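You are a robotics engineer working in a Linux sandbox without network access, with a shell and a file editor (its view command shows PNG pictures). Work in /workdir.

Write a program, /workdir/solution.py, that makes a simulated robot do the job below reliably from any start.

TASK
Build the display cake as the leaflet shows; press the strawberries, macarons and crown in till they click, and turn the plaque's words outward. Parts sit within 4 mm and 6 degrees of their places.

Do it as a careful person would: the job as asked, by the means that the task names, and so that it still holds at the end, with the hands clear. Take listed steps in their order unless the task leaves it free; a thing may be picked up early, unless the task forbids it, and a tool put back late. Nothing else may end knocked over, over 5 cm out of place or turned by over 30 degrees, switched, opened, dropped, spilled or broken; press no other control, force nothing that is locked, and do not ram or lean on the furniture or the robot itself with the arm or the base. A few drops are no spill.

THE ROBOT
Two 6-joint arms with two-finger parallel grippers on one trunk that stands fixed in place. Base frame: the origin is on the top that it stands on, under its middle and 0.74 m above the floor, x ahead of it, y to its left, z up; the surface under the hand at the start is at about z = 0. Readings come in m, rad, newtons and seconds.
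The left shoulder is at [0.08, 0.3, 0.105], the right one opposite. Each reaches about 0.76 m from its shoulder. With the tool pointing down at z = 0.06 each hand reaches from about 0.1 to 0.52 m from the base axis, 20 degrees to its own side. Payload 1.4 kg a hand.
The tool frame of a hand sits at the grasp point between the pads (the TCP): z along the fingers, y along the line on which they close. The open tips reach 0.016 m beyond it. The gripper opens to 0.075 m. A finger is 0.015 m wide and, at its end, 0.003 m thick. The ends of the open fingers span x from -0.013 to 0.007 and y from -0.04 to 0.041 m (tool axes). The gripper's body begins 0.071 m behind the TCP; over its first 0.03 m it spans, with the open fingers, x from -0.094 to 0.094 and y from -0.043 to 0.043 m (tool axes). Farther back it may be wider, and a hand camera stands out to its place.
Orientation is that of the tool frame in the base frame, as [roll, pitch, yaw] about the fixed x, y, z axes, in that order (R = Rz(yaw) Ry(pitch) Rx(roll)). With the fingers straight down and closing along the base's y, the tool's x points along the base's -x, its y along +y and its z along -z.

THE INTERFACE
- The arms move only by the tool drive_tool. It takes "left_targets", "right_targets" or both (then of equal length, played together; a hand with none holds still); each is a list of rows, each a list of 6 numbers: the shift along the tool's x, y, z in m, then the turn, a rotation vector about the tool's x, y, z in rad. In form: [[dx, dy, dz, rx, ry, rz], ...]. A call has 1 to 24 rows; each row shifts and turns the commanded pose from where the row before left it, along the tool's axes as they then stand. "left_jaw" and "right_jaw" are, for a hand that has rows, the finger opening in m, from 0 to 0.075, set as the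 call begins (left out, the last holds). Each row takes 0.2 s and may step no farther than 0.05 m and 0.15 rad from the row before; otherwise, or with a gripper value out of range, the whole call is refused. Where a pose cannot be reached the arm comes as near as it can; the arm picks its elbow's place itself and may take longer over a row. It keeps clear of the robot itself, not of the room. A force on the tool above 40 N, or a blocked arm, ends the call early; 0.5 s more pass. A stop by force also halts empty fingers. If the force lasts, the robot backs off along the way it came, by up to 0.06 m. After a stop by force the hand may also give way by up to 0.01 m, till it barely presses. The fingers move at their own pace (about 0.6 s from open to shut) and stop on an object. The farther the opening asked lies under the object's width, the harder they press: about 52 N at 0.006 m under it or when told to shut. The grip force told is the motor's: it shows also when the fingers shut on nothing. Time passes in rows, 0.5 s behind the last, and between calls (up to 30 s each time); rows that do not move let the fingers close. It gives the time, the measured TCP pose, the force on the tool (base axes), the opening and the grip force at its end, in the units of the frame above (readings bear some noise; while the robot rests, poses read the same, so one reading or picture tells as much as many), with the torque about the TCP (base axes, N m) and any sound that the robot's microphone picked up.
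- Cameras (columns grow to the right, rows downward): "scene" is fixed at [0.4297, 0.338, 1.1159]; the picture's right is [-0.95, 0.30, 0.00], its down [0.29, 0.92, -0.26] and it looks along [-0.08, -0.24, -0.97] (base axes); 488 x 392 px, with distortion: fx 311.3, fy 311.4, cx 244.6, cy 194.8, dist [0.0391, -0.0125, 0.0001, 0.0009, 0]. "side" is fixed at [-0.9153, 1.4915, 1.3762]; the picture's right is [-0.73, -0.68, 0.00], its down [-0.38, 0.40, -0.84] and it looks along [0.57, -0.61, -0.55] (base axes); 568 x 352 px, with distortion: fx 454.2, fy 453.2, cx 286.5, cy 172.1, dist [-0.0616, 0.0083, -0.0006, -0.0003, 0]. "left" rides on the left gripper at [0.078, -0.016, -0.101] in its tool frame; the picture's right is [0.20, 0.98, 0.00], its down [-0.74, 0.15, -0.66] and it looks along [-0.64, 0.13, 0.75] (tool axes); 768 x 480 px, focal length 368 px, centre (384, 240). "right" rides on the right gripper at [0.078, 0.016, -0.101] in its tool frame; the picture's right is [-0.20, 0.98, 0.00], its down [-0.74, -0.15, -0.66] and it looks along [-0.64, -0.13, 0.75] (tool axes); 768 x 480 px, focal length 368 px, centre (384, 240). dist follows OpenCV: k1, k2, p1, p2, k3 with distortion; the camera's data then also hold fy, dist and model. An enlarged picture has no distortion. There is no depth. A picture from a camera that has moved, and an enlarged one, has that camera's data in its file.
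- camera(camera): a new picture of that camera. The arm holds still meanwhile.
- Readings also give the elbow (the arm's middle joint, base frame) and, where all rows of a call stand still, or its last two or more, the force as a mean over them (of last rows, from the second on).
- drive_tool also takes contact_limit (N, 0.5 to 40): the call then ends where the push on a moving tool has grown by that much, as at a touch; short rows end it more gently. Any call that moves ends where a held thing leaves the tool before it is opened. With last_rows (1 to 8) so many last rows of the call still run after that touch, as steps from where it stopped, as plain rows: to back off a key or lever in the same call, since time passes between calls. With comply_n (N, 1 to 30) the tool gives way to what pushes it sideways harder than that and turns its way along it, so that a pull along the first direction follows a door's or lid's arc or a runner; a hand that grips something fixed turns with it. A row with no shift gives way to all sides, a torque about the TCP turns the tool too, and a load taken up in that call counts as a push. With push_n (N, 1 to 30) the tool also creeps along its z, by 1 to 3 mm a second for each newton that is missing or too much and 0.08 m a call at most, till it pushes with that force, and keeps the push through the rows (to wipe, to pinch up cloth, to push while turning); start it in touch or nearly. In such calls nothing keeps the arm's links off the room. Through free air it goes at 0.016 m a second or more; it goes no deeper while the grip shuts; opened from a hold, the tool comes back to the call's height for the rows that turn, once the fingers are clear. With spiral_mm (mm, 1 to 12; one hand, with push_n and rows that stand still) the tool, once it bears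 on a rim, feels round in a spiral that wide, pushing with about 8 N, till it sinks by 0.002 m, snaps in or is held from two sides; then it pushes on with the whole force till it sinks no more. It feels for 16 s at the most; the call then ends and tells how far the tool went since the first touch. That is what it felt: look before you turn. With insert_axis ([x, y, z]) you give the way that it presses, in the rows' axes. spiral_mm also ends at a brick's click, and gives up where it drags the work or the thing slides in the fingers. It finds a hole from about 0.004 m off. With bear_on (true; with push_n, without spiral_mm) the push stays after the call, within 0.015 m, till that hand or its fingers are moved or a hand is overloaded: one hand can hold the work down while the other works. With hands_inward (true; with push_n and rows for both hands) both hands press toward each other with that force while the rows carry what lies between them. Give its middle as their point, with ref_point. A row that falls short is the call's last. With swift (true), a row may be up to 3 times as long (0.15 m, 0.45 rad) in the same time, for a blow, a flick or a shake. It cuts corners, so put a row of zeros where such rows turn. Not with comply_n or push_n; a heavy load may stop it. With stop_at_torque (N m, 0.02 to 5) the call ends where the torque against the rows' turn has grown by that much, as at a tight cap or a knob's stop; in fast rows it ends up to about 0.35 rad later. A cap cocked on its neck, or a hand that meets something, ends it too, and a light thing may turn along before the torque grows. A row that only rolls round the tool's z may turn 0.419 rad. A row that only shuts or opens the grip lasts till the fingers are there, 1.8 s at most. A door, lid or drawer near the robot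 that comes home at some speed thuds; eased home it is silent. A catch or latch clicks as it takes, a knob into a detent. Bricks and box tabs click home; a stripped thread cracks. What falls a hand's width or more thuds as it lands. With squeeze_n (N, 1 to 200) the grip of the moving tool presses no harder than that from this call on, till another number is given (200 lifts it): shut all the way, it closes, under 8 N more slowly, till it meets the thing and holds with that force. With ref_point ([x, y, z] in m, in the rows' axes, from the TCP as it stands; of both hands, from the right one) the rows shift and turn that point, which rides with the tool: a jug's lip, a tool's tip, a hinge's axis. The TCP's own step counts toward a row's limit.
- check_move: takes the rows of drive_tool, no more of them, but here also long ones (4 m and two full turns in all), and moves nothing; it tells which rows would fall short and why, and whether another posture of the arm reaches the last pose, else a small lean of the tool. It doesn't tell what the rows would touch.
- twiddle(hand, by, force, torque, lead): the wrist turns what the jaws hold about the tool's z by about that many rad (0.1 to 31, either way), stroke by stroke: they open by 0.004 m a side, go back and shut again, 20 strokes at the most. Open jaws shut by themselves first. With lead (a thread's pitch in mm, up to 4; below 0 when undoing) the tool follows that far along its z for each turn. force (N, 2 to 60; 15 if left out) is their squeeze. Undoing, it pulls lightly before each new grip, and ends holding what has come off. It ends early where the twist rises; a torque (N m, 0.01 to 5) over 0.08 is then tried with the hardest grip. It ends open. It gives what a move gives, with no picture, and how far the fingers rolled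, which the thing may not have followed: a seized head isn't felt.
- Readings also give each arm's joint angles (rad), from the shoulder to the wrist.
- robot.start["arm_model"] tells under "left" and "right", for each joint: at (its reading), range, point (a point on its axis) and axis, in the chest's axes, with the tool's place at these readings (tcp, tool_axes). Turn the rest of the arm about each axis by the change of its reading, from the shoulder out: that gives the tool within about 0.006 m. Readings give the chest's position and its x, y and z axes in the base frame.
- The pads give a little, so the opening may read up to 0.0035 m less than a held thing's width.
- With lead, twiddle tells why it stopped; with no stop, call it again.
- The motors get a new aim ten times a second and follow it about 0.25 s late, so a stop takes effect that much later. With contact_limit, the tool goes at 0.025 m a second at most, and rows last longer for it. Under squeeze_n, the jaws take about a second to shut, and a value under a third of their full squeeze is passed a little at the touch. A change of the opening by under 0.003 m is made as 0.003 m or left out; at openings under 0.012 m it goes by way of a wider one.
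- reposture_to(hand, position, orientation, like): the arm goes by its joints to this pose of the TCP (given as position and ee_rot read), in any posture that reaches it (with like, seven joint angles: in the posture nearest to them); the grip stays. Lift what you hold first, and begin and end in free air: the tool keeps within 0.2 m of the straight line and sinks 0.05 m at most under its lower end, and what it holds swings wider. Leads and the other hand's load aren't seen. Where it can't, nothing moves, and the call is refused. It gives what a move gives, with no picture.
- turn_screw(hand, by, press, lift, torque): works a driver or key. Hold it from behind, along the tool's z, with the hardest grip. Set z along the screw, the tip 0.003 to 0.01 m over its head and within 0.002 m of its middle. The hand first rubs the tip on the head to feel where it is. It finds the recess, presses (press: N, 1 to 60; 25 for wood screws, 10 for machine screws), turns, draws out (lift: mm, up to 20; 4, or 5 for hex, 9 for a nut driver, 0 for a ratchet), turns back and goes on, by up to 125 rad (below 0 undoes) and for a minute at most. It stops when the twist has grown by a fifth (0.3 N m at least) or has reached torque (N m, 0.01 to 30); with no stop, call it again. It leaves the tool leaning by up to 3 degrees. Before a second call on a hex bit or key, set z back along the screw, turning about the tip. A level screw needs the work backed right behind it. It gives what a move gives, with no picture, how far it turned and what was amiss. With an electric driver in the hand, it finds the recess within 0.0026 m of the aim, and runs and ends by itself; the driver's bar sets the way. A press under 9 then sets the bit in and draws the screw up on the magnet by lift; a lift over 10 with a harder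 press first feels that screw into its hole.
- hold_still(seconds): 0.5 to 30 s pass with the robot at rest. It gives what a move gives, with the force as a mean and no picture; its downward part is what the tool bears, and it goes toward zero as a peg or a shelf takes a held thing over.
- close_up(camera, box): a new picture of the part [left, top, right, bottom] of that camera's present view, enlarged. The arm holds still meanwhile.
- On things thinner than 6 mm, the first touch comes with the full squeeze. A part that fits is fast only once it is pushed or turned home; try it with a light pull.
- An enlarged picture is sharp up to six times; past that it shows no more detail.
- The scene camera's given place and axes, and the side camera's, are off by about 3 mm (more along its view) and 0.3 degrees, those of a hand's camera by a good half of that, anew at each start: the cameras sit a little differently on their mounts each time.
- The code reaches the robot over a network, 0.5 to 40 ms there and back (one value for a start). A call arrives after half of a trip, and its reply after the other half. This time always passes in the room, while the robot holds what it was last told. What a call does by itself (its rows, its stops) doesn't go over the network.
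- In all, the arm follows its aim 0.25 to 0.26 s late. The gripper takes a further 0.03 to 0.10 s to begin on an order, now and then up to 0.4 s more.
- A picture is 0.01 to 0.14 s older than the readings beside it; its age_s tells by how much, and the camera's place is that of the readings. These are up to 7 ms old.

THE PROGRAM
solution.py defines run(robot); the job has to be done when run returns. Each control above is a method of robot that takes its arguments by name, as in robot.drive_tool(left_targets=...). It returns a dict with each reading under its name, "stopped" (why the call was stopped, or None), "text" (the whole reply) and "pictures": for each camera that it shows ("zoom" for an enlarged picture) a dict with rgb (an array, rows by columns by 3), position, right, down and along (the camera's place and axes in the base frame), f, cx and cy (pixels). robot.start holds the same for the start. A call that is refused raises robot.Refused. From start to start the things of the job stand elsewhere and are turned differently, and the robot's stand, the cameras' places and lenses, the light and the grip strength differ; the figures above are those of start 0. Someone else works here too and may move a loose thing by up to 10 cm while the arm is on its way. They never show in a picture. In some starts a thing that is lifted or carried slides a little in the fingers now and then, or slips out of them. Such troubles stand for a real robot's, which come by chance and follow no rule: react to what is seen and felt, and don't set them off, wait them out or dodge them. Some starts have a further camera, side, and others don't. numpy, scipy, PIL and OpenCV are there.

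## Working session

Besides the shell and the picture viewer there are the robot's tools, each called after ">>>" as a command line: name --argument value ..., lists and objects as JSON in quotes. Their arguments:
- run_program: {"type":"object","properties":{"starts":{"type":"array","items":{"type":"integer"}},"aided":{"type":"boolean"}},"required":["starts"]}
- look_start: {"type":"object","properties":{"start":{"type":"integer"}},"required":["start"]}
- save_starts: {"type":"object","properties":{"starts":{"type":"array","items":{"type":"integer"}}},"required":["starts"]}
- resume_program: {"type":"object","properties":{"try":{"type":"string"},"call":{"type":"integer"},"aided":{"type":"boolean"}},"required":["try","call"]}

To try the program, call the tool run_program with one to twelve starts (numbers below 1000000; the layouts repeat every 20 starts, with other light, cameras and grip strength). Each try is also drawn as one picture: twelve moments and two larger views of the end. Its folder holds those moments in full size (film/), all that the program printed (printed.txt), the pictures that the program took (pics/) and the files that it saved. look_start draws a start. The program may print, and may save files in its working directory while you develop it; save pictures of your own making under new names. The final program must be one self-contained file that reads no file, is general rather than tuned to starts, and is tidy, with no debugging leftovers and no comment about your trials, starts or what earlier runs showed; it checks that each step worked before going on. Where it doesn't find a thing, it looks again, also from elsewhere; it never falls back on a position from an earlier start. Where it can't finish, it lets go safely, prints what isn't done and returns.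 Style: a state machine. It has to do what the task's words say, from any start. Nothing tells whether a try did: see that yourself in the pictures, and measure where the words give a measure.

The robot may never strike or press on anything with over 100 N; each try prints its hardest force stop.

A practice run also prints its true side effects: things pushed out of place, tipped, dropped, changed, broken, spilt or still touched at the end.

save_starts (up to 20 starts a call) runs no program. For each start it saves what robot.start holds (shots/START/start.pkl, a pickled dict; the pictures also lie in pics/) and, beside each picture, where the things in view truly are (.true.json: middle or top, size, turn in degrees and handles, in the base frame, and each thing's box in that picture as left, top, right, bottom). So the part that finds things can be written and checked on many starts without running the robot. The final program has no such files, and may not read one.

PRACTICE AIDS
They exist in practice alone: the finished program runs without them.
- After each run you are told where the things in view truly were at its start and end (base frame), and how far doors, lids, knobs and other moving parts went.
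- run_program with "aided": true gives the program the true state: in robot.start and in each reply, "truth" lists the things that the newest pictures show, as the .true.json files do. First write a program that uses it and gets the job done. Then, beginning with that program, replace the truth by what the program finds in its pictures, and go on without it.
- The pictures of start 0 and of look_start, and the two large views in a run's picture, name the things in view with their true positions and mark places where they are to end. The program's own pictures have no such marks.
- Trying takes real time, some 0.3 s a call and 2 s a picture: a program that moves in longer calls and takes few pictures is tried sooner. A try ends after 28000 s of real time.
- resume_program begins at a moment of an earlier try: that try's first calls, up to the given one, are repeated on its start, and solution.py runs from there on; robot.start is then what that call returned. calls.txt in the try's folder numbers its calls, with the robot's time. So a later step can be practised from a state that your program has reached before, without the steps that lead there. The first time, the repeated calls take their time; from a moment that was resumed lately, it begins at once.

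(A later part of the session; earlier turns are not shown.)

```bash
cd /workdir && cat src/c_vision.py
```

```text
# ---------------------------------------------------------------- pictures

# Typical looks: colour, weight, then the mean and the spread of
# (log red/green, log blue/green, log brightness), all relative to white icing.
LOOKS = [
    (WHITE, 1.0, (0.0, 0.01, 0.0), (0.03, 0.035, 0.22)),
    (WHITE, 0.4, (0.04, -0.05, -0.4), (0.05, 0.07, 0.3)),
    (RED, 1.0, (1.05, -0.05, -0.85), (0.33, 0.11, 0.32)),
    (RED, 0.5, (1.15, -0.3, -1.25), (0.3, 0.17, 0.3)),
    (RED, 0.5, (1.2, 0.0, -1.9), (0.4, 0.15, 0.4)),
    (GREEN, 1.0, (-0.14, -0.52, -0.45), (0.055, 0.11, 0.32)),
    (GREEN, 0.6, (-0.08, -0.6, -1.3), (0.05, 0.14, 0.35)),
    (BLUE, 1.0, (-0.22, 0.25, -0.38), (0.09, 0.08, 0.27)),
    (PINK, 1.0, (0.52, 0.22, -0.45), (0.14, 0.07, 0.3)),
    (BROWN, 1.0, (0.29, -0.17, -1.25), (0.08, 0.08, 0.25)),
    (GOLD, 1.0, (0.19, -0.76, -0.6), (0.055, 0.11, 0.35)),
    (GOLD, 0.7, (0.26, -0.92, -0.95), (0.08, 0.22, 0.45)),
    (SPONGE, 0.7, (0.18, -0.5, -0.35), (0.045, 0.055, 0.25)),
    (PLYWOOD, 1.5, (0.12, -0.22, -0.28), (0.03, 0.045, 0.25)),
    (TABLE, 1.5, (0.2, -0.29, -0.35), (0.035, 0.05, 0.25)),
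    (DARK, 1.0, (0.02, 0.02, -1.15), (0.055, 0.07, 0.35)),
    (DARK, 0.5, (0.12, -0.15, -1.9), (0.12, 0.2, 0.4)),
    (UNKNOWN, 1.0, (0.0, 0.0, -0.8), (0.6, 0.6, 0.9)),
]


def colour_features(rgb, white):
    c = rgb / np.float32(white)
    c = np.log(np.where(rgb > 248, c.max(-1, keepdims=True), c) + np.float32(0.05))  # a clipped channel is the brightest
    return np.stack([c[..., 0] - c[..., 1], c[..., 2] - c[..., 1], c.mean(-1)], -1)


def colour_odds(rgb, white):
    """For each pixel, how probable each colour is."""
    features = colour_features(rgb, white)
    odds = np.full(features.shape[:-1] + (len(COLOURS),), 1e-12, np.float32)
    for colour, weight, mean, spread in LOOKS:
        z = (features - np.float32(mean)) / np.float32(spread)
        odds[..., colour] += weight / np.prod(spread) * np.exp(-0.5 * np.einsum("...k,...k", z, z))
    return odds / odds.sum(-1, keepdims=True)


def guess_white(rgb):
    pixels = np.reshape(rgb, (-1, 3))[::5].astype(float)
    return 0.95 * np.median(pixels[pixels.min(1) >= np.percentile(pixels.min(1), 96)], 0)


def icing_white(view, cake):
    """The colour of the cake's icing in a view, allowing for clipped pixels; None if too little of it shows."""
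    points = apply(cake, np.vstack([ring(r, 40, z=CAKE_TOP) for r in (8, 15, 53, 57, 95)]) / 1000)
    pixels = view.project(points[~view.hidden(points, [(CAKE, cake)])])
    if len(pixels) < 25:
        return None
    rgb = sample(view.rgb, pixels[None])[0] + 1
    rgb = rgb[rgb[:, 2] >= np.percentile(rgb[:, 2], 15)]
    unclipped = rgb[rgb.max(1) <= max(245, np.percentile(rgb.max(1), 10))]
    return np.median(unclipped / unclipped[:, 2:], 0) * np.median(rgb[:, 2])


def camera_pose(picture):
    axes = np.c_[picture["right"], picture["down"], picture["along"]]
    u, _, vt = np.linalg.svd(axes)
    return frame(u @ vt, picture["position"])


def sample(image, pixels):
    """Bilinear values of an image at an (n, m, 2) array of pixels."""
    pixels = np.asarray(pixels, np.float32)
    return cv2.remap(image, pixels[..., 0], pixels[..., 1], cv2.INTER_LINEAR, borderMode=cv2.BORDER_REPLICATE)


class View:
    """A picture and the pose of its camera.

    screens are the bodies of the camera's own hand; covered marks the pixels that other arms may hide.
    """

    def __init__(self, picture, pose, white, screens=()):
        self.rgb = np.asarray(picture["rgb"], np.float32)
        self.f, self.centre = picture["f"], np.array([picture["cx"], picture["cy"]]) - 0.5
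        self.size = np.array(self.rgb.shape[1::-1])
        self.pose, self.white = pose, white
        self.covered = np.zeros(self.rgb.shape[:2], np.uint8)
        self._screens = [(shape, inverse(pose) @ T) for shape, T in screens]
        self._odds = None

    @property
    def screens(self):
        return [(shape, self.pose @ T) for shape, T in self._screens]

    @property
    def eye(self):
        return self.pose[:3, 3]

    @property
    def odds(self):
        if self._odds is None:
            self._odds = colour_odds(cv2.GaussianBlur(self.rgb, (0, 0), 0.6), self.white)
        return self._odds

    def depth(self, points):
        return (points - self.eye) @ self.pose[:3, 2]

    def cover(self, centres, radii):
        """Mark the pixels that spheres hide."""
        for pixel, depth, radius in zip(self.project(centres), self.depth(centres), radii):
            if depth > radius:
                cv2.circle(self.covered, tuple(int(k) for k in np.clip(pixel, -1e5, 1e5)), int(self.f * radius / depth), 1, -1)

    def window(self, point, radius, count):
        """The picture within a radius (m) round a point, resampled to count pixels across."""
        scale = count * self.depth(point) / (2 * radius * self.f)
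        corner = self.project(point) - count / 2 / scale
        warp = np.c_[scale * np.eye(2), -scale * corner]
        rgb = cv2.GaussianBlur(self.rgb, (0, 0), 0.3 / scale) if scale < 0.7 else self.rgb
        cx, cy = (self.centre - corner) * scale + 0.5
        small = View(dict(rgb=cv2.warpAffine(rgb, warp, (count, count), borderMode=cv2.BORDER_REPLICATE),
                          f=self.f * scale, cx=cx, cy=cy), self.pose, self.white, self.screens)
        small.covered = cv2.warpAffine(self.covered, warp, (count, count), flags=cv2.INTER_NEAREST, borderValue=1)
        return small

    def project(self, points):
        local = (points - self.eye) @ self.pose[:3, :3]
        return local[..., :2] / np.maximum(local[..., 2:], 1e-3) * self.f + self.centre

    def rays(self, pixels):
        xy = (np.asarray(pixels, float) - self.centre) / self.f
        return unit(np.concatenate([xy, np.ones_like(xy[..., :1])], -1)) @ self.pose[:3, :3].T

    def on_level(self, pixels, z):
        rays = self.rays(pixels)
        return self.eye + rays * (z - self.eye[2]) / np.minimum(rays[..., 2:], -1e-3)

    def shows(self, pixels, margin=0):
        inside = np.all((pixels >= margin) & (pixels <= self.size - 1 - margin), -1)
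        u, v = (np.clip(pixels[..., k], 0, self.size[k] - 1).astype(int) for k in (0, 1))
        return inside & (self.covered[v, u] == 0)

    def paint(self, bodies):
        """The colour that each pixel would have if it showed the bodies, which are listed from back to front."""
        image = np.full(self.rgb.shape[:2], UNKNOWN, np.uint8)
        for shape, T in bodies:
            local = inverse(self.pose) @ T
            eye = apply(inverse(T), self.eye)
            order = np.abs(shape.piece_centres[:, 2] - eye[2]) + 0.01 * np.linalg.norm(shape.piece_centres - eye, axis=1)
            for index in np.argsort(-order):
                points = apply(local, shape.pieces[index][0])
                front, back = points[points[:, 2] > 0.02], points[points[:, 2] <= 0.02]
                if len(front) and len(back):
                    share = (front[:, None, 2:] - 0.02) / (front[:, None, 2:] - back[:, 2:])
                    front = np.vstack([front, (front[:, None] + share * (back - front[:, None])).reshape(-1, 3)])
                if len(front):
                    pixels = np.clip(front[:, :2] / front[:, 2:] * self.f + self.centre, -3e4, 3e4)
                    hull = cv2.convexHull(np.rint(pixels * 16).astype(np.int32))
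                    cv2.fillConvexPoly(image, hull, int(shape.colours[index]), cv2.LINE_8, 4)
        return image

    def first_hits(self, rays, bodies):
        """For each ray the body, piece and colour that it meets first (-1, -1, UNKNOWN for none), and how far."""
        nearest = np.full(len(rays), np.inf)
        body, piece, colour = np.full(len(rays), -1), np.full(len(rays), -1), np.full(len(rays), UNKNOWN)
        for index, (shape, T) in enumerate(bodies):
            offset = apply(T, shape.centre) - self.eye
            near = np.nonzero((rays @ offset) ** 2 > offset @ offset - shape.radius ** 2)[0]
            if not len(near):
                continue
            t, which = shape.cast(apply(inverse(T), self.eye), rays[near] @ T[:3, :3])
            won = t < nearest[near]
            hit = near[won]
            nearest[hit], body[hit], piece[hit], colour[hit] = t[won], index, which[won], shape.colours[which[won]]
        return body, piece, colour, nearest

    def hidden(self, points, bodies=()):
        """Whether points lie outside the picture, or behind the robot or the bodies."""
        return ~self.shows(self.project(points)) | screened(self.eye, points, list(bodies) + self.screens)


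def screened(eye, points, bodies):
    """Whether bodies stand between an eye and each of some points."""
    rays, distance = unit(points - eye), np.linalg.norm(points - eye, axis=1)
    return np.any([shape.cast(apply(inverse(T), eye), rays @ T[:3, :3])[0] < distance - 0.001 for shape, T in bodies], 0)


def outline(view, shape, pose, others=(), creases=False, most=500):
    """Visible edges of a shape: points in its frame, normals in the picture, and the colours inside and outside.

    With creases, edges that have the same colour on both sides are included.
    """
    to_eye = apply(inverse(pose), view.eye) - shape.edge_at
    facing = np.array([np.sum(normal * unit(to_eye), 1) for normal in (shape.edge_n1, shape.edge_n2)])
    edge = np.nonzero((facing[0] * facing[1] < 0) | (creases & shape.edge_sharp & (facing.min(0) > 0.15)))[0]
    edge = edge[view.shows(view.project(apply(pose, shape.edge_at[edge])), 4)]
    across = np.cross(shape.edge_step[edge], to_eye[edge])
    length = view.f * np.linalg.norm(across, axis=1) / np.sum(to_eye[edge] ** 2, 1)
    pitch = max(length.sum() / most, 2.0)
    chosen = np.diff(np.floor(np.cumsum(length) / pitch), prepend=0) > 0
    edge, across = edge[chosen], unit(across[chosen])
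    across *= np.where(np.sum(across * (shape.edge_n1[edge] + shape.edge_n2[edge]), 1) < 0, -1, 1)[:, None]
    across, rays = across @ pose[:3, :3].T, unit(-to_eye[edge]) @ pose[:3, :3].T
    probes = unit(np.vstack([rays + across * k / view.f for k in (-0.7, 1.5, -3.0, 4.0)]))
    bodies = [(shape, pose)] + list(others) + view.screens
    body, piece, colour, depth = (a.reshape(4, -1) for a in view.first_hits(probes, bodies))
    nearer = np.linalg.norm(to_eye[edge], axis=1) - depth
    keep = (body[0] == 0) & (piece[0] == shape.edge_piece[edge]) & ~((body[1:] > 0) & (nearer[1:] > 0.003)).any(0)
    folded = (facing.min(0)[edge] > 0) & (body[1] == 0) & (piece[1] == piece[0])
    keep &= (colour[0] != colour[1]) | (creases & (folded | (nearer[1] < -0.004)))
    normals = unit((across @ view.pose[:3, :3])[:, :2])
    return shape.edge_at[edge][keep], normals[keep], colour[0][keep], colour[1][keep]


def step_sizes(values, at, span):
    """Along axis 1: the mean of span values before each index in at, less the mean of span values after it."""
    total = np.concatenate([np.zeros_like(values[:, :1]), np.cumsum(values, 1)], 1)
    return (total[:, at] - total[:, at - span] - total[:, at + span + 1] + total[:, at + 1]) / span


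def find_edges(view, pixels, normals, inside, outside, reach):
    """Along each normal, the offset of the best edge, and its strength: up to 1 with the right colours, else 0.5."""
    if not len(pixels):
        return np.zeros(0), np.zeros(0)
    step = max(0.5, reach / 16)
    half, span = int(round(reach / step)), max(int(round(2.5 / step)), 2)
    along = np.arange(-half - span, half + span + 1) * step
    line = pixels[:, None] + along[:, None] * normals[:, None]
    tangent = normals[:, None, ::-1] * [1, -1]
    rgb = sum(sample(view.rgb, line + k * tangent) for k in (-1, 0, 1)) / 3
    odds = colour_odds(rgb, view.white)
    rows, at = np.arange(len(pixels)), np.arange(span, span + 2 * half + 1)
    inner, outer = odds[rows, :, inside], odds[rows, :, outside] * (outside != UNKNOWN)[:, None]
    drop = np.clip(step_sizes(inner - 0.5 * outer, at, span), -0.5, 1) * (inside != outside)[:, None]
    jump = np.linalg.norm(step_sizes(rgb, at, span), axis=-1)
    score = 0.6 * drop * np.minimum(jump / 15, 1) + 0.5 * jump ** 2 / (jump ** 2 + 18 ** 2) * (jump + 60) / (jump + 90)
    best = np.argmax(score * (1 - 0.35 * (along[at] / reach) ** 2), 1)
    window = at[best][:, None] + np.arange(-span, span + 1)
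    colours = rgb[rows[:, None], window]
    slope = np.maximum(np.einsum("nkc,nc->nk", np.diff(colours, axis=1), colours[:, -1] - colours[:, 0]), 0) ** 2 + 1e-9
    return np.sum(slope * (along[window][:, 1:] - step / 2), 1) / slope.sum(1), np.clip(score[rows, best], 0, 1)


class Fit:
    """A pose found in pictures, with its information matrix and the share of the outline that was seen there."""

    def __init__(self, pose, information, share, count):
        self.pose, self.information, self.share, self.count = pose, information, share, count


def fit_pose(views, shape, pose, others=(), reaches=(8, 4, 2.5), prior=None, spread=(0.02,) * 3 + (0.3,) * 3,
             creases=False):
    """Move a pose till the shape's outline lies on the colour edges of the views.

    The pose is drawn to prior (or to where it began) within spread: six deviations, or a weight matrix.
    """
    prior = pose if prior is None else prior
    stiffness = np.diag(1 / np.square(spread)) if np.ndim(spread) == 1 else spread
    information, share, count = np.zeros((6, 6)), 0.0, 0
    for reach in reaches:
        matches = []
        for view in views:
            points, normals, inside, outside = outline(view, shape, pose, others, creases and reach < 5)
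            pixels = view.project(apply(pose, points))
            offset, strength = find_edges(view, pixels, normals, inside, outside, reach)
            matches.append((view, points, normals, pixels + offset[:, None] * normals, strength, np.where(inside == outside, 0.25, 1)))
        count = sum(len(match[1]) for match in matches)
        if count < 8:
            return Fit(pose, np.zeros((6, 6)), 0.0, count)
        for scale in np.geomspace(reach / 2, max(reach / 5, 0.6), 4):
            information, gradient, seen = np.zeros((6, 6)), np.zeros(6), 0.0
            for view, points, normals, found, strength, due in matches:
                world = apply(pose, points)
                pixels = view.project(world)
                error = np.sum((found - pixels) * normals, 1)
                depth = view.depth(world)
                pull = np.c_[normals * view.f, -np.sum(normals * (pixels - view.centre), 1)] / depth[:, None]
                pull = pull @ view.pose[:3, :3].T
                J = np.c_[pull, np.cross(world - pose[:3, 3], pull)]
                weight = np.where(strength > 0.08, strength, 0) / (1 + (error / scale) ** 2) ** 2 / (1 + scale ** 2)
                information += J.T @ (J * weight[:, None])
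                gradient += J.T @ (weight * error)
                seen += np.sum(due * np.minimum(strength / (0.1 + 0.2 * due), 1) * (np.abs(error) < 1.2))
            pose = nudged(pose, np.linalg.solve(information + stiffness, gradient + stiffness @ difference(prior, pose)))
            share = seen / sum(match[-1].sum() for match in matches)
    return Fit(pose, information, share, count)


def best_shift(view, shape, pose, others=(), reach=60, rolls=(0.0,)):
    """Swing a pose about the camera, by up to reach pixels, to where its colours agree best with the picture."""
    corners = view.project(apply(pose, shape.points))
    low, high = np.maximum(corners.min(0), -reach), np.minimum(corners.max(0), view.size + reach)
    if np.any(high - low < 4):
        return pose
    pitch = max(np.sqrt(np.prod(high - low) / 6000), 1.0)
    pixels = np.stack(np.meshgrid(*(np.arange(a, b, pitch) for a, b in zip(low, high))), -1).reshape(-1, 2)
    body, _, colour, _ = view.first_hits(view.rays(pixels), [(shape, pose)] + list(others))
    groups = [np.nonzero((body == 0) & (colour == c))[0] for c in set(shape.colours) - {DARK}]
    groups = [g[::max(len(g) // 100, 1)] for g in groups if len(g) > 5]
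    if not groups:
        return pose
    weight = np.concatenate([np.full(len(g), min(1, len(g) / 40) / len(g)) for g in groups])
    pixels, colour = pixels[np.concatenate(groups)], colour[np.concatenate(groups)]
    step = max(reach / 15, 1.0)
    odds = ndimage.uniform_filter(view.odds, (int(step) | 1, int(step) | 1, 1))
    shifts = np.stack(np.meshgrid(*[np.arange(-15, 16) * step] * 2), -1).reshape(-1, 2)
    middle, best = pixels.mean(0), (-np.inf, None, None)
    for roll in rolls:
        moved = np.rint(middle + (pixels - middle) @ rot(2, roll)[:2, :2].T + shifts[:, None]).astype(int)
        u, v = np.clip(moved[..., 0], 0, view.size[0] - 1), np.clip(moved[..., 1], 0, view.size[1] - 1)
        score = np.where(view.shows(moved), odds[v, u, colour] + 0.2 * odds[v, u, DARK], 0.2) @ weight
        if score.max() > best[0]:
            best = (score.max(), shifts[score.argmax()], roll)
    before, after = view.rays(middle), view.rays(middle + best[1])
    R = turn(after * best[2]) @ swing(before, after)
    return frame(R, view.eye - R @ view.eye) @ pose


class Evidence:
    """What a view says for (+1) or against (-1) a part at each pixel, given the known bodies."""

    def __init__(self, view, ground, bodies):
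        self.view, self.bodies = view, bodies
        bodies = sorted(bodies, key=lambda body: -np.linalg.norm(apply(body[1], body[0].centre) - view.eye))
        self.expected, standing = view.paint(ground + bodies), view.paint(bodies)
        screened = cv2.dilate(np.uint8(view.paint(view.screens) != UNKNOWN), np.ones((3, 3))) > 0
        agrees = np.take_along_axis(view.odds, standing[..., None], -1)[..., 0] * (standing != UNKNOWN)
        self.least = np.where(screened, -0.1, -1 + 0.7 * np.maximum(agrees, view.odds[..., DARK])).astype(np.float32)
        self._maps = {}

    def of(self, colour):
        if colour not in self._maps:
            explained = cv2.dilate(np.uint8(self.expected == colour), np.ones((5, 5))) > 0
            marked = self.view.odds[..., WHITE] if colour in (BROWN, BLUE) else 0  # lettering and stripes
            votes = np.clip(2 * self.view.odds[..., colour] + marked - 1, self.least, np.where(explained, 0.1, 1))
            self._maps[colour] = np.float32(votes * (self.view.covered == 0))
        return self._maps[colour]

    def grain(self):
        """The direction across the edge at each pixel, as a complex number of twice that angle and of size up to 1."""
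        level = cv2.GaussianBlur(np.log(self.view.rgb + 25), (0, 0), 0.8)
        slope = cv2.Sobel(level, -1, 1, 0, scale=1 / 8) + 1j * cv2.Sobel(level, -1, 0, 1, scale=1 / 8)
        grain = np.sum(slope ** 2, -1) / (np.sum(np.abs(slope) ** 2, -1) + 0.002) * (self.view.covered == 0)
        return ndimage.gaussian_filter(grain, 0.8)

    def colours(self, kind, pose, reach=0):
        """For each shift by up to reach pixels, the votes within a part less those just outside it; and its area."""
        image = self.view.paint([(kind.shape, pose)])
        inside = np.uint8(image != UNKNOWN)
        near, far = (cv2.dilate(inside, cv2.getStructuringElement(cv2.MORPH_ELLIPSE, (k, k))) for k in (3, 9))
        x, y, width, height = cv2.boundingRect(far)
        scores, area = np.zeros((2 * reach + 1,) * 2), max(int(inside.sum()), 1)
        terms = [(self.of(colour), image == colour, 1 if colour == kind.colour else 1.5) for colour in set(np.unique(image)) - {UNKNOWN, DARK}]
        terms += [(np.maximum(self.of(kind.colour), 0), far > near, -area / max(np.sum(far > near), 1))] * bool(width)
        for votes, mask, weight in terms:
            scores += weight * cv2.matchTemplate(np.pad(votes, reach)[y:y + height + 2 * reach, x:x + width + 2 * reach],
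                                                 np.float32(mask[y:y + height, x:x + width]), cv2.TM_CCORR)
        return scores, area

    def edges(self, kind, pose, reach):
        """How well the picture's edges run along a part's outline, for each shift by up to reach pixels."""
        points, normals, _, _ = outline(self.view, kind.shape, pose, self.bodies, True, 120)
        u, v = np.rint(self.view.project(apply(pose, points))).astype(int).T
        windows = np.lib.stride_tricks.sliding_window_view(np.pad(self.grain, reach), (2 * reach + 1,) * 2)
        return np.tensordot((normals @ [1, -1j]) ** 2, windows[v, u], 1).real / (len(points) + 20)


def resting_poses(kind, place, level):
    """Every way, in coarse steps, in which a part can rest on a level with its middle over a place."""
    poses = []
    for tilt in kind.rests:
        if kind.period:
            turns = np.arange(0, kind.period, 0.17)
        else:
            turns = np.linspace(0, 2 * np.pi, max(int(round(22 * np.sin(tilt))), 1), endpoint=False)
        for R in rot(2, turns) @ rot(1, tilt):
            lift = level - (kind.shape.points @ R[2]).min()
            poses.append(frame(R, np.r_[place[:2] - (R @ kind.shape.centre)[:2], lift]))
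    return poses


def turned(kind, a, b):
    """The angle between two poses of a part, leaving out turns about the axis of a round one."""
    return np.linalg.norm(difference(a, b)[3:]) if kind.period else angle_between(a[:3, 2], b[:3, 2])


AW=1.0


class Sighting:
    """A part's pose as seen in a view, with the shares of its outline and of its area that the view bears out."""

    def __init__(self, pose=None, share=0.0, quality=0.0):
        self.pose, self.share, self.quality = pose, share, quality

    def __bool__(self):
        return bool(self.quality > -0.1 and self.share + min(self.quality, 0.6) / 2 > 0.72)


def recognise(view, kind, poses, ground, bodies, spread, level=True, expected=None):
    """The best of several poses after fitting its outline; each may shift, level or across the view, within spread.

    The expected pose, where there is one, wins unless another is clearly better.
    """
    poses = [pose @ spin for pose in poses for spin in kind.spins]
    middle, reach = np.mean([apply(pose, kind.shape.centre) for pose in poses], 0), 1.7 * max(spread[:3])
    radius = 1.25 * kind.shape.radius + reach
    if view.depth(middle) < radius / 2:
        return Sighting()
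    pitch = min(kind.shape.radius / 32, 0.001)
    evidence, steps = Evidence(view.window(middle, radius, int(2 * radius / pitch)), ground, bodies), int(reach / pitch)
    shifts = np.stack(np.meshgrid(*[np.arange(-steps, steps + 1)] * 2), -1).reshape(-1, 2)
    colours = [evidence.colours(kind, pose, steps) for pose in poses]
    usual_area, coarse = np.mean([area for _, area in colours]), []
    for pose, (votes, _) in zip(poses, colours):
        centre = apply(pose, kind.shape.centre)
        pixels = evidence.view.project(centre) + shifts
        moves = (evidence.view.on_level(pixels, centre[2]) if level
                 else view.eye + evidence.view.rays(pixels) * np.linalg.norm(centre - view.eye)) - centre
        scores = (votes / usual_area + 1.5 * evidence.edges(kind, pose, steps)).ravel() - 0.03 * np.sum((moves / spread[:3]) ** 2, 1)
        coarse.append((scores.max(), shifted(pose, moves[scores.argmax()]), pose))
    coarse.sort(key=lambda entry: -entry[0])
    fine = view.window(middle, radius, int(min(2 * radius * view.f / view.depth(middle), 4 * radius / pitch)))
    pixel, starts = fine.f / evidence.view.f, []
    for score, pose, prior in coarse:
        if score >= coarse[0][0] - 0.4 and len(starts) < 4 and all(
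                turned(kind, pose, other) > 0.25 or np.linalg.norm((pose - other)[:3, 3]) > 0.008 for other, _, _ in starts):
            starts.append((pose, prior, (max(3 * pixel, 4), max(2 * pixel, 3), 3, 2.5, 2.5)))
    if expected is not None:
        starts.append((expected, min(poses, key=lambda pose: turned(kind, pose, expected)), (4, 3, 2.5, 2.5)))
    ranked = []
    for pose, prior, reaches in starts:
        weights = np.diag(1 / np.array(spread))
        if not kind.period:
            weights[3:, 3:] -= 0.9 * weights[3:, 3:] @ np.outer(pose[:3, 2], pose[:3, 2])
        fit = fit_pose([fine], kind.shape, pose, bodies, reaches, prior, weights.T @ weights, pixel > 1.2)
        votes, area = evidence.colours(kind, fit.pose)
        rank = fit.share + AW * votes.max() / usual_area + 0.03 * (pose is expected)
        ranked.append((rank, Sighting(fit.pose, fit.share, votes.max() / area)))
    return max(ranked, key=lambda entry: entry[0])[1]


def search_level(view, shape, poses):
    """Of many level poses of a large shape, the one whose colours agree best with the view."""
    middle = poses[len(poses) // 2]
    corners = view.project(apply(middle, shape.points))
    low, high = corners.min(0), corners.max(0)
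    rays = view.rays(np.stack(np.meshgrid(*(np.linspace(a, b, 45) for a, b in zip(low, high))), -1).reshape(-1, 2))
    _, _, colour, depth = view.first_hits(rays, [(shape, middle)])
    groups = [np.nonzero(colour == c)[0] for c in set(shape.colours)]
    groups = [g[::len(g) // 60 + 1] for g in groups if len(g) > 12]
    weight, chosen = np.concatenate([np.full(len(g), 1 / len(g)) for g in groups]), np.concatenate(groups)
    points = apply(inverse(middle), view.eye + rays[chosen] * depth[chosen, None])
    scores = []
    for batch in np.array_split(poses, len(poses) // 2000 + 1):
        pixels = view.project(apply(batch, points))
        u, v = (np.clip(np.rint(pixels[..., k]), 0, view.size[k] - 1).astype(int) for k in (0, 1))
        scores.append(np.where(view.shows(pixels), view.odds[v, u, colour[chosen]], 0.35) @ weight)
    return poses[np.argmax(np.concatenate(scores))]


def level_poses(x, y, yaw):
    x, y, yaw = (a.ravel() for a in np.meshgrid(x, y, yaw))
    return frame(rot(2, yaw), np.c_[x, y, 0 * x])
```

```bash
cd /workdir && cat src/d_world.py
```

```text
# ---------------------------------------------------------------- what is known of the table

class Solid:
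    """An obstacle: a box with half sizes (x, y, z) or a drum with (radius, half height), round a pose."""

    def __init__(self, pose, half, owner=None):
        self.local, self.half, self.owner = inverse(pose), np.array(half, float), owner
        extent = np.abs(pose[:3, :3]) @ (self.half if len(half) == 3 else self.half[[0, 0, 1]])
        self.low, self.high = pose[:3, 3] - extent, pose[:3, 3] + extent

    def distance(self, points):
        p = apply(self.local, points)
        if len(self.half) == 2:
            p = np.c_[np.hypot(p[:, 0], p[:, 1]), p[:, 2]]
        d = np.abs(p) - self.half
        return np.linalg.norm(np.maximum(d, 0), axis=1) + np.minimum(d.max(1), 0)


def slab(pose, x, y, z, owner=None):
    """A box obstacle from its extent, in millimetres, in a frame."""
    bounds = np.array([x, y, z]) / 1000
    return Solid(pose @ frame(p=bounds.mean(1)), np.ptp(bounds, axis=1) / 2, owner)


def post(pose, at, radius, low, high, owner=None):
    """An upright drum obstacle, in millimetres, in a frame."""
    return Solid(pose @ frame(p=np.array([at[0], at[1], (low + high) / 2]) / 1000), (radius / 1000, (high - low) / 2000), owner)


def rod(a, b, radius):
    a, b = np.array(a), np.array(b)
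    return Solid(axis_frame((a + b) / 2, b - a), (radius, np.linalg.norm(b - a) / 2))


def robot_solids():
    base = np.eye(4)
    solids = [post(base, (0, 0), 58, 0, 50), post(base, (0, 0), 45, 50, 125), rod((0, 0, 0.09), (-0.19, 0, 0.6), 0.035)]
    for y in (300, -300):
        solids += [slab(base, (20, 100), (y - 105, y + 105), (0, 8)), post(base, (60, y), 45, 0, 60)]
    return solids


def station_solids(pose):
    solids = [slab(pose, (-600, 700), (-900, 900), (-300, 0))]
    solids += [slab(pose, (-166, 114), sorted((160 * s, 420 * s)), (0, BOARD_TOP)) for s in (1, -1)]
    solids += [post(pose, at, 11, 0, BOSS_TOP, "boss") for at in SMALL_BOSSES + PILLAR_BOSSES + CANDLE_BOSSES]
    x, y = PLAQUE_RACK
    return solids + [
        slab(pose, (x - 8, x + 8), (y - 22, y + 22), (0, BOSS_TOP), "boss"),
        slab(pose @ frame(rot(1, np.radians(29.5)), [0.133, 0, 0]), (0, 200), (95, 525), (-20, 315)),  # leaflet
        slab(pose, (118, 335), (-188, 86), (0, 88)), slab(pose, (145, 320), (-130, 55), (0, 125)),  # carton
        slab(pose, (165, 320), (-450, -205), (0, 45), "cloth"),
        slab(pose, (-900, 400), (-1200, -538), (0, 118)), slab(pose, (-250, 400), (-1200, -585), (0, 190)),  # counter
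        slab(pose, (60, 400), (-1200, -575), (0, 420)), slab(pose, (335, 700), (-1200, -350), (0, 1000))]  # wall


def cake_solids(pose):
    solids = [slab(pose, (-160, 110), (-120, 120), (0, 8)), post(pose, (0, 0), 100, 0, CAKE_TOP, "cake"),
              slab(pose, (HOLDER_X - 8, HOLDER_X + 8), (-33, 33), (0, HOLDER_TOP), "cake")]
    solids += [post(pose, at, 13, 0, ROSETTE_TOP, "cake") for at in np.vstack([CHOCOLATE_ROSETTES, CREAM_ROSETTES])]
    return solids + [post(pose, at, 10.5, 0, SOCKET_TOP, "cake") for at in GOLD_SOCKETS]


def clearance(centres, radii, solids, enough=0.03):
    """For sets of spheres (..., n, 3): the least gap of each set to the solids, counted up to enough."""
    points = centres.reshape(-1, 3)
    r = np.broadcast_to(radii, centres.shape[:-1]).ravel()
    gaps = np.full(len(points), enough)
    low, high = (points - (r + enough)[:, None]).T.copy(), (points + (r + enough)[:, None]).T.copy()
    if len(points):
        least, most = low.min(1), high.max(1)
        for solid in solids:
            if np.all(solid.low < most) and np.all(solid.high > least):
                near = np.nonzero((low[2] < solid.high[2]) & (low[1] < solid.high[1]) & (high[1] > solid.low[1])
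                                  & (low[0] < solid.high[0]) & (high[0] > solid.low[0]))[0]
                if len(near):
                    gaps[near] = np.minimum(gaps[near], solid.distance(points[near]) - r[near])
    return gaps.reshape(centres.shape[:-1]).min(-1)


def part_solids(kind, pose, owner=None):
    if kind is PLAQUE:
        return [slab(pose, (-3, 3), (-28, 28), (0, 40), owner)]
    solids = [post(pose, (0, 0), *(1000 * d), owner) for d in kind.drums]
    if kind is TIER:
        solids += [post(pose, at, 9, TIER_TOP, PINK_TOP, owner) for at in PINK_ROSETTES]
    return solids


class Part:
    """A part on the table, in a hand (holder) or in its seat on the cake (seat)."""

    def __init__(self, kind, pose):
        self.kind, self.pose, self.seat, self.holder = kind, pose, None, None
        self.failures, self.words_known = 0, kind is not PLAQUE

    @property
    def middle(self):
        return apply(self.pose, self.kind.shape.centre)

    @property
    def loose(self):
        return self.seat is None and self.holder is None


class Seat:
    """A place on the cake, the part that is in it, and whether that has clicked home."""

    def __init__(self, kind, x, y, z):
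        self.kind, self.local = kind, frame(p=np.array([x, y, z]) / 1000)
        self.part, self.clicked, self.given_up = None, False, False

    @property
    def done(self):
        return self.part is not None and (self.clicked or not self.kind.clicks)


class World:
    """The station, the cake with its seats, and the parts, in the base frame."""

    def __init__(self):
        self.station, self.cake, self.parts = None, None, []
        self.seats = [Seat(*entry) for entry in SEATS]

    def move_cake(self, pose):
        """The cake stands level on the table, under this pose; what is seated goes with it."""
        self.cake = frame(rot(2, yaw_of(pose)), pose[:3, 3] * [1, 1, 0])
        for part in self.parts:
            if part.seat is not None:
                part.pose = self.cake @ part.seat.local

    def fill(self, seat, part):
        seat.part, part.seat, part.pose = part, seat, self.cake @ seat.local

    def vacate(self, seat):
        seat.part.seat = None
        seat.part, seat.clicked = None, False

    def forget(self, part):
        if part.seat is not None:
            self.vacate(part.seat)
        self.parts.remove(part)

    def ground(self):
        return [(STATION, self.station)]

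    def bodies(self, without=None):
        return [(CAKE, self.cake)] + [(p.kind.shape, p.pose) for p in self.parts if p is not without and not p.holder]

    def solids(self, without=()):
        solids = robot_solids() + station_solids(self.station) + cake_solids(self.cake)
        solids += [solid for part in self.parts if not part.holder for solid in part_solids(part.kind, part.pose, part)]
        return [solid for solid in solids if not any(solid.owner is w or solid.owner == w for w in without)]

    def levels(self, points):
        """The height of the flat top under each point; NaN off the table and where the fixed things stand."""
        x, y = (1000 * apply(inverse(self.station), points)[..., k] for k in (0, 1))
        u, v = (1000 * apply(inverse(self.cake), points)[..., k] for k in (0, 1))
        level = np.where((np.abs(x + 26) < 140) & (np.abs(np.abs(y) - 290) < 130), BOARD_TOP, 0.0)
        level = np.where((np.abs(u + 25) < 135) & (np.abs(v) < 120), 8.0, level)
        level = np.where(np.hypot(u, v) < 100, CAKE_TOP, level)
        outside = (np.abs(y) > 525) | (points[..., 0] < 0.0) | (x > np.where(y > -190, 135, 330))
        return np.where(outside, np.nan, level) / 1000

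    def find_parts(self, view, kind):
        """Look through a view for loose parts of a kind that aren't known yet, and add them."""
        for x, y in {CANDLE: CANDLE_BOSSES, PLAQUE: [PLAQUE_RACK]}.get(kind, []):
            pose = self.station @ frame(p=np.array([x, y, BOARD_TOP]) / 1000)
            if self.missing(kind) and view.shows(view.project(pose[:3, 3]), 10) and all(
                    np.linalg.norm(part.pose[:3, 3] - pose[:3, 3]) > 0.015 for part in self.parts):
                sighting = recognise(view, kind, [pose], self.ground(), self.bodies(), (0.002,) * 3 + (0.03,) * 3)
                if sighting.quality > -0.05:
                    self.parts.append(Part(kind, sighting.pose))
        if self.missing(kind):
            votes = Evidence(view, self.ground(), self.bodies()).of(kind.colour).copy()
            for _ in range(8):
                sighting = self.next_sighting(view, kind, votes) if self.missing(kind) else None
                if sighting is None:
                    break
                if sighting.quality > 0.3:
                    self.parts.append(Part(kind, sighting.pose))

    def contradicts(self, view, part):
        """Whether a view shows that a part isn't where it is thought to be."""
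        kind = part.kind
        if view.depth(part.middle) < 0.05 or not view.shows(view.project(part.middle), 5):
            return False
        window = view.window(part.middle, 1.25 * kind.shape.radius + 0.004, 90)
        votes, area = Evidence(window, self.ground(), self.bodies(part)).colours(kind, part.pose, 3)
        return votes.max() < -0.3 * area

    def missing(self, kind):
        return kind.count - sum(part.kind is kind for part in self.parts)

    def resting_near(self, view, kind, pixel):
        """The coarse poses at rest of a part whose middle shows at a pixel."""
        poses = resting_poses(kind, np.zeros(3), 0.0)
        centres, found = np.array([apply(pose, kind.shape.centre) for pose in poses]), []
        for level in (0.0, BOARD_TOP / 1000, CAKE_TOP / 1000):
            places = np.array([view.on_level(pixel, level + centre[2]) for centre in centres])
            fits = np.abs(self.levels(places[:, None] + ring(0.008, 6)) - level) < 0.003
            found += [shifted(pose, place - centre) for pose, place, centre, ok in zip(poses, places, centres, fits.any(1)) if ok]
        return found

    def next_sighting(self, view, kind, votes):
        """Examine the largest patch of the kind's colour in the votes, and strike it out of them."""
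        rows, columns = np.nonzero(votes > 0.3)
        places = view.on_level(np.c_[columns, rows], 0.025)
        keep = np.isfinite(self.levels(places)) | (np.linalg.norm(places - self.cake[:3, 3], axis=1) < 0.14)
        if kind is CANDLE:
            keep &= apply(inverse(self.station), places)[:, 0] < 0.14
        rows, columns = rows[keep], columns[keep]
        if not len(rows):
            return None
        scale = view.f / np.median(view.depth(places[keep]))
        mask = np.zeros(votes.shape, np.float32)
        mask[rows, columns] = 1
        density = cv2.GaussianBlur(mask, (0, 0), 0.45 * kind.shape.radius * scale)
        pixel = np.array(np.unravel_index(density.argmax(), density.shape)[::-1])
        near = np.hypot(columns - pixel[0], rows - pixel[1]) < 0.8 * kind.shape.radius * scale
        if near.sum() < 15e-6 * scale ** 2:
            return None
        votes[rows[near], columns[near]] = 0
        poses = self.resting_near(view, kind, pixel)
        spread = resting(kind, 0.33 * kind.shape.radius)
        sighting = recognise(view, kind, poses, self.ground(), self.bodies(), spread) if poses else Sighting()
        if sighting.quality > 0.3:
            votes[cv2.dilate(np.uint8(view.paint([(kind.shape, sighting.pose)]) != UNKNOWN), np.ones((5, 5))) > 0] = 0
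        return sighting


def resting(kind, shift=0.007):
    """How far a part that rests on the table may lie from a coarse guess."""
    return (shift, shift) + ((0.0005, 0.01, 0.01, 0.2) if kind is TIER else (0.002, 0.15, 0.15, 0.2))
```

```bash
cd /workdir && cat src/e_arms.py
```

```text
# ---------------------------------------------------------------- the arms

FULL_OPENING = 0.075
MOST_LEAN = 0.45  # rad; a command farther beyond its joint counts as a blocked arm
COMPLIANCE = np.array([0, 0.8, 1.6, 5.0, 21.0, 15.0]) / 1000  # rad per N m, between a motor and its link
BACKLASH = np.array([2.4, 0.5, 0.2, 0.4, 0.5, 1.5]) / 1000
FRICTION = np.array([5.5, 7.5, 10.0, 7.5, 7.5, 7.0]) / 1000  # rad by which a moving joint trails its command
STIFFNESS = np.array([80.0, 80, 80, 10, 10, 10])  # N m per rad by which a command lies beyond its joint
LINK_MASSES = ((0, (0, 0, 0.13), 1.2, 1), (1, (0.12, 0, 0.05), 1.0, 2), (2, (0.04, 0, 0.03), 0.45, 3),
               (3, (-0.04, 0, -0.12), 0.9, 5))  # link, centre, kg, last joint that carries it
ERROR_SPREAD = np.array([30, 10, 10, 60, 45, 45] + [15, 12, 4] + [12, 12] + [2, 2, 2, 3, 3, 3]) / 1000


class Trouble(Exception):
    """A step that didn't work."""


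def downward_torques(frames, point):
    """The torques of the joints that match one newton pressing down at a point."""
    upper, fore, wrist, tool = frames
    centre = apply(wrist, [WRIST_LINK, 0, 0])
    axes = np.stack([0 * centre, upper[..., :3, 1], fore[..., :3, 1], wrist[..., :3, 1], wrist[..., :3, 2], tool[..., :3, 2]], -2)
    pivots = np.stack([centre, upper[..., :3, 3], fore[..., :3, 3], wrist[..., :3, 3], centre, centre], -2)
    return np.sum(axes * np.cross(point[..., None, :] - pivots, -UP), -1)


def gravity_torques(hand, q):
    frames = link_frames(hand, q)
    return sum(9.81 * mass * downward_torques(frames, apply(frames[link], middle)) * (np.arange(6) <= last)
               for link, middle, mass, last in LINK_MASSES)


def leaning(hand, q, point):
    """How far the commands must lie beyond the joints for each newton that a point of the tool presses down with."""
    frames = link_frames(hand, q)
    return downward_torques(frames, (frames[3] @ np.r_[point, 1])[..., :3]) / STIFFNESS


def rows_between(poses):
    steps = inverse(poses[:-1]) @ poses[1:]
    return np.c_[steps[:, :3, 3], rotvec(steps[:, :3, :3])]


class Arm:
    """One arm: its readings, the errors of those readings, and what it holds.

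    errors: six joint offsets, a shift and a tilt of the base, and a shift and a turn of the camera on its mount.
    Joint vectors are those of the links (reading plus error) unless they are named read or command.
    aim is where the command would take the links in free air; while touching, moves begin from there.
    """

    def __init__(self, hand, start):
        self.hand, self.errors, self.base, self.sightings = hand, np.zeros(17), np.eye(4), []
        self.read_mount = inverse(read_tool(start, hand)) @ camera_pose(start["pictures"][hand])
        self.read = self.command = read_joints(start, hand)
        self.lead, self.heading = np.zeros(6), np.zeros(6)
        self.jaw, self.width, self.force = FULL_OPENING, FULL_OPENING, np.zeros(3)
        self.white, self.part, self.hold, self.touching = None, None, None, False
        self.update(start)
        self.aim = self.q

    def update(self, reply):
        read = joints_for(self.hand, read_tool(reply, self.hand))
        coarse = read_joints(reply, self.hand)
        self.read = read if np.all(np.abs(read - coarse) < 0.02) else coarse
        self.width, self.force = reply[self.hand + "_grip_width"], np.array(reply[self.hand + "_force"])

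    def bent(self, read, heading):
        return read + COMPLIANCE * gravity_torques(self.hand, read) - BACKLASH * heading

    @property
    def q(self):
        return self.bent(self.read, self.heading) + self.errors[:6]

    @property
    def origin(self):
        return self.aim if self.touching else self.q

    @property
    def tool(self):
        return self.tool_at(self.q)

    @property
    def mount(self):
        return nudged(self.read_mount, self.errors[11:])

    @property
    def camera(self):
        return self.tool @ self.mount

    def tool_at(self, q):
        return self.base @ forward(self.hand, q)

    def joints(self, tool):
        return joints_for(self.hand, inverse(self.base) @ tool)

    def room(self, q):
        """How far (rad) joint vectors are from the limits, and from bringing the wrist over the base's axis."""
        wrist = apply(link_frames(self.hand, np.nan_to_num(q))[2], [WRIST_LINK, 0, 0]) - arm_base(self.hand)
        radius = wrist[..., 0] * np.cos(q[..., 0]) + wrist[..., 1] * np.sin(q[..., 0])
        return np.fmin(joint_room(q - self.errors[:6]), 4 * (radius - 0.04))

    def spheres(self, q, opening, load=None):
        centres, radii = arm_spheres(self.hand, q, opening, load)
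        return apply(self.base, centres), radii

    def load(self):
        return None if self.part is None else part_spheres(self.part.kind, self.hold)

    def sight(self, view, fit, pose):
        """Note that a thing whose pose is known was fitted in a view of this hand's camera."""
        spread = 4 * np.linalg.inv(fit.information + np.eye(6)) + np.diag([0.0005] * 3 + [0.002] * 3) ** 2
        weights = np.linalg.cholesky(np.linalg.inv(spread)).T
        self.sightings.append((self.bent(self.read, self.heading), inverse(view.pose) @ fit.pose, pose, weights))

    def calibrate(self):
        """Fit the errors to the sightings. Returns how far off each of them stays, in deviations."""
        bent = np.array([sighting[0] for sighting in self.sightings])

        def residuals(errors):
            self.errors, self.base = errors, frame(turn([errors[9], errors[10], 0]), errors[6:9])
            cameras = self.tool_at(bent + errors[:6]) @ self.mount
            misses = [weights @ difference(camera @ seen, pose) for camera, (_, seen, pose, weights) in zip(cameras, self.sightings)]
            return np.concatenate(misses + [errors / ERROR_SPREAD])

        best = least_squares(residuals, self.errors, loss="soft_l1", f_scale=2.0, x_scale=ERROR_SPREAD).x
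        return np.sqrt(np.mean(residuals(best)[:-len(best)].reshape(-1, 6) ** 2, 1))

    def commands(self, path):
        """The commanded joints that take the links along a path from where they are, against friction and sag."""
        q, commands = self.origin, [self.command]
        sag = self.bent(path, 0) - path - (self.bent(q, 0) - q)
        heading, lead, last = self.heading, self.lead, q
        for goal, bend in zip(path, sag):
            moves = np.abs(goal - last) > 0.0012
            heading = np.where(moves, np.sign(goal - last), heading)
            lead, last = np.where(moves, heading * FRICTION, lead), np.where(moves, goal, last)
            commands.append(self.command + goal - q - bend + lead - self.lead + BACKLASH * (heading - self.heading))
        return np.array(commands), heading, lead


def part_spheres(kind, pose):
    """Spheres (x, y, z, radius) that fill a part, carried by a pose."""
    if kind is PLAQUE:
        spheres = [(0, y, z, 0.0035) for y in np.linspace(-0.025, 0.025, 6) for z in (0.003, 0.02, 0.037)]
    else:
        spheres = []
        for radius, low, high in kind.drums:
            r = min(radius, (high - low) / 2)
            for z in np.linspace(low + r, high - r, int(np.ceil((high - low) / (1.6 * r)))):
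                count = int(np.clip(3 * (radius - r) / r, 6, 16))
                spheres += [(*p, r) for p in (ring(radius - r, count, z=z) if radius > r + 0.001 else [(0, 0, z)])]
    spheres = np.array(spheres)
    return np.c_[apply(pose, spheres[:, :3]), spheres[:, 3]]


class Body:
    """The robot: moves both arms and takes pictures."""

    def __init__(self, robot):
        self.robot = robot
        self.arms = {hand: Arm(hand, robot.start) for hand in HANDS}
        self.reply = robot.start

    def other(self, arm):
        return self.arms[OTHER[arm.hand]]

    def note(self, reply):
        self.reply = reply
        for arm in self.arms.values():
            arm.update(reply)
        return reply

    def follow(self, paths, jaw=None):
        """Move arms along paths of joint vectors, one row for each. Returns why it was stopped, or None."""
        plans = {arm: arm.commands(np.asarray(path)) for arm, path in paths.items()}
        count = max(len(path) for path in paths.values())
        for first in range(0, count, 24):
            last, arguments = min(first + 24, count), {}
            for arm, (commands, _, _) in plans.items():
                chunk = commands[np.minimum(np.arange(first, last + 1), len(commands) - 1)]
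                arguments[arm.hand + "_targets"] = rows_between(forward(arm.hand, chunk)).tolist()
                if jaw is not None and first == 0:
                    arguments[arm.hand + "_jaw"] = arm.jaw = float(np.clip(jaw, 0, FULL_OPENING))
            stopped = self.note(self.robot.drive_tool(**arguments))["stopped"]
            if stopped:
                break
        for arm, (commands, heading, lead) in plans.items():
            arm.command, arm.heading, arm.lead, arm.aim = commands[-1], heading, lead, paths[arm][-1]
            if stopped:
                arm.command, arm.lead, arm.aim = arm.read, np.zeros(6), arm.q
        return stopped

    def bear_down(self, arm, point, forces):
        """Press straight down at a point of the tool with growing forces, till something clicks, then ease off.

        Returns whether it clicked, and the tool's pose at the most force.
        """
        rest, lean, clicked, deepest = arm.command, leaning(arm.hand, arm.q, point), False, arm.tool
        most = min(MOST_LEAN / np.abs(lean).max(), *np.where(lean > 0, JOINT_HIGH - rest, rest - JOINT_LOW) / (np.abs(lean) + 1e-9))
        for force in sorted({min(force, most) for force in forces}) + [0.0]:
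            if clicked and force:
                continue
            goal = rest + force * lean
            commands = np.linspace(arm.command, goal, int(np.abs(goal - arm.command).max() / 0.04) + 3)
            reply = self.note(self.robot.drive_tool(**{arm.hand + "_targets": rows_between(forward(arm.hand, commands)).tolist()}))
            arm.command, clicked, deepest = goal, clicked or "click" in reply["text"], arm.tool if force else deepest
            if reply["stopped"]:
                arm.command, arm.lead, arm.aim = arm.read, np.zeros(6), arm.q
                break
        return clicked, deepest

    def rows(self, arm, corners, step):
        """Joint vectors along straight joint moves through the corners, eased at each, at most step (m) apart."""
        rows, start = [], arm.origin
        for corner in corners:
            fine = rows_between(arm.tool_at(np.linspace(start, corner, 21)))
            length = 20 * max(np.linalg.norm(fine[:, :3], axis=1).max(), np.linalg.norm(fine[:, 3:], axis=1).max() / 3)
            strides = np.ones(1)
            while length * strides.max() / strides.sum() > step:
                ramp = np.arange(1, len(strides) + 2)
                strides = np.minimum(np.minimum(ramp, 0.8 * ramp[::-1]), 2.4)
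            rows += list(start + np.outer(np.cumsum(strides) / strides.sum(), corner - start))
            start = corner
        return np.array(rows)

    def travel(self, routes, jaw=None):
        """Move arms through free air, each along its list of corners."""
        stopped = self.follow({arm: self.rows(arm, corners, 0.038) for arm, corners in routes.items()}, jaw)
        if stopped:
            raise Trouble("stopped on the way: " + stopped)

    def line(self, arm, goal, step=0.012, jaw=None):
        """Move a tool straight to a pose, gently at the end."""
        start = arm.tool_at(arm.origin)
        change = difference(goal, start)
        count = int(max(np.linalg.norm(change[:3]), np.linalg.norm(change[3:]) / 6) / step) + 1
        shares = np.r_[np.arange(1, count) / count, 1 - 0.25 / count, 1] if count > 1 else [1.0]
        path = arm.joints(np.array([nudged(start, change * share) for share in shares]))
        if np.any(arm.room(path) < -0.03):
            raise Trouble("a straight move is out of reach")
        stopped = self.follow({arm: path}, jaw)
        if stopped:
            raise Trouble("stopped in a straight move: " + stopped)

    def settle(self, arm, goal, tolerance=0.0008, tries=3):
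        """Nudge a tool until it is at a pose. Returns the distance that is left."""
        for _ in range(tries):
            if np.linalg.norm(arm.tool[:3, 3] - goal[:3, 3]) < tolerance:
                break
            self.line(arm, goal, 0.006)
        return np.linalg.norm(arm.tool[:3, 3] - goal[:3, 3])

    def grip(self, arm, opening):
        """Set the jaws while the arm holds still."""
        arm.jaw = float(np.clip(opening, 0, FULL_OPENING))
        return self.note(self.robot.drive_tool(**{arm.hand + "_targets": [[0.0] * 6], arm.hand + "_jaw": arm.jaw}))

    def picture(self, camera, pose=None, points=None):
        """A new picture; with the camera's pose and some points, an enlarged one that shows these points."""
        if points is None:
            return self.robot.camera(camera=camera)["pictures"][camera]
        whole = self.robot.start["pictures"][camera]
        size = np.array(whole["rgb"].shape[1::-1])
        local = apply(inverse(pose), points)
        pixels = local[:, :2] / np.maximum(local[:, 2:], 0.02) * whole["f"] + [whole["cx"], whole["cy"]]
        low, high = np.clip(pixels.min(0), 0, size), np.clip(pixels.max(0), 0, size)
        half = size / 2 * np.clip(((high - low) / size).max(), 1 / 6, 0.98)
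        middle = np.clip((low + high) / 2, half, size - half)
        box = [int(k) for k in np.r_[middle - half, middle + half]]
        return self.robot.close_up(camera=camera, box=box)["pictures"]["zoom"]

    def hand_view(self, arm, points=None):
        picture = self.picture(arm.hand, arm.camera, points)
        pose = arm.camera @ inverse(arm.read_mount) @ inverse(forward(arm.hand, arm.read)) @ camera_pose(picture)
        return View(picture, pose, arm.white, hand_bodies(arm.tool, arm.width))
```

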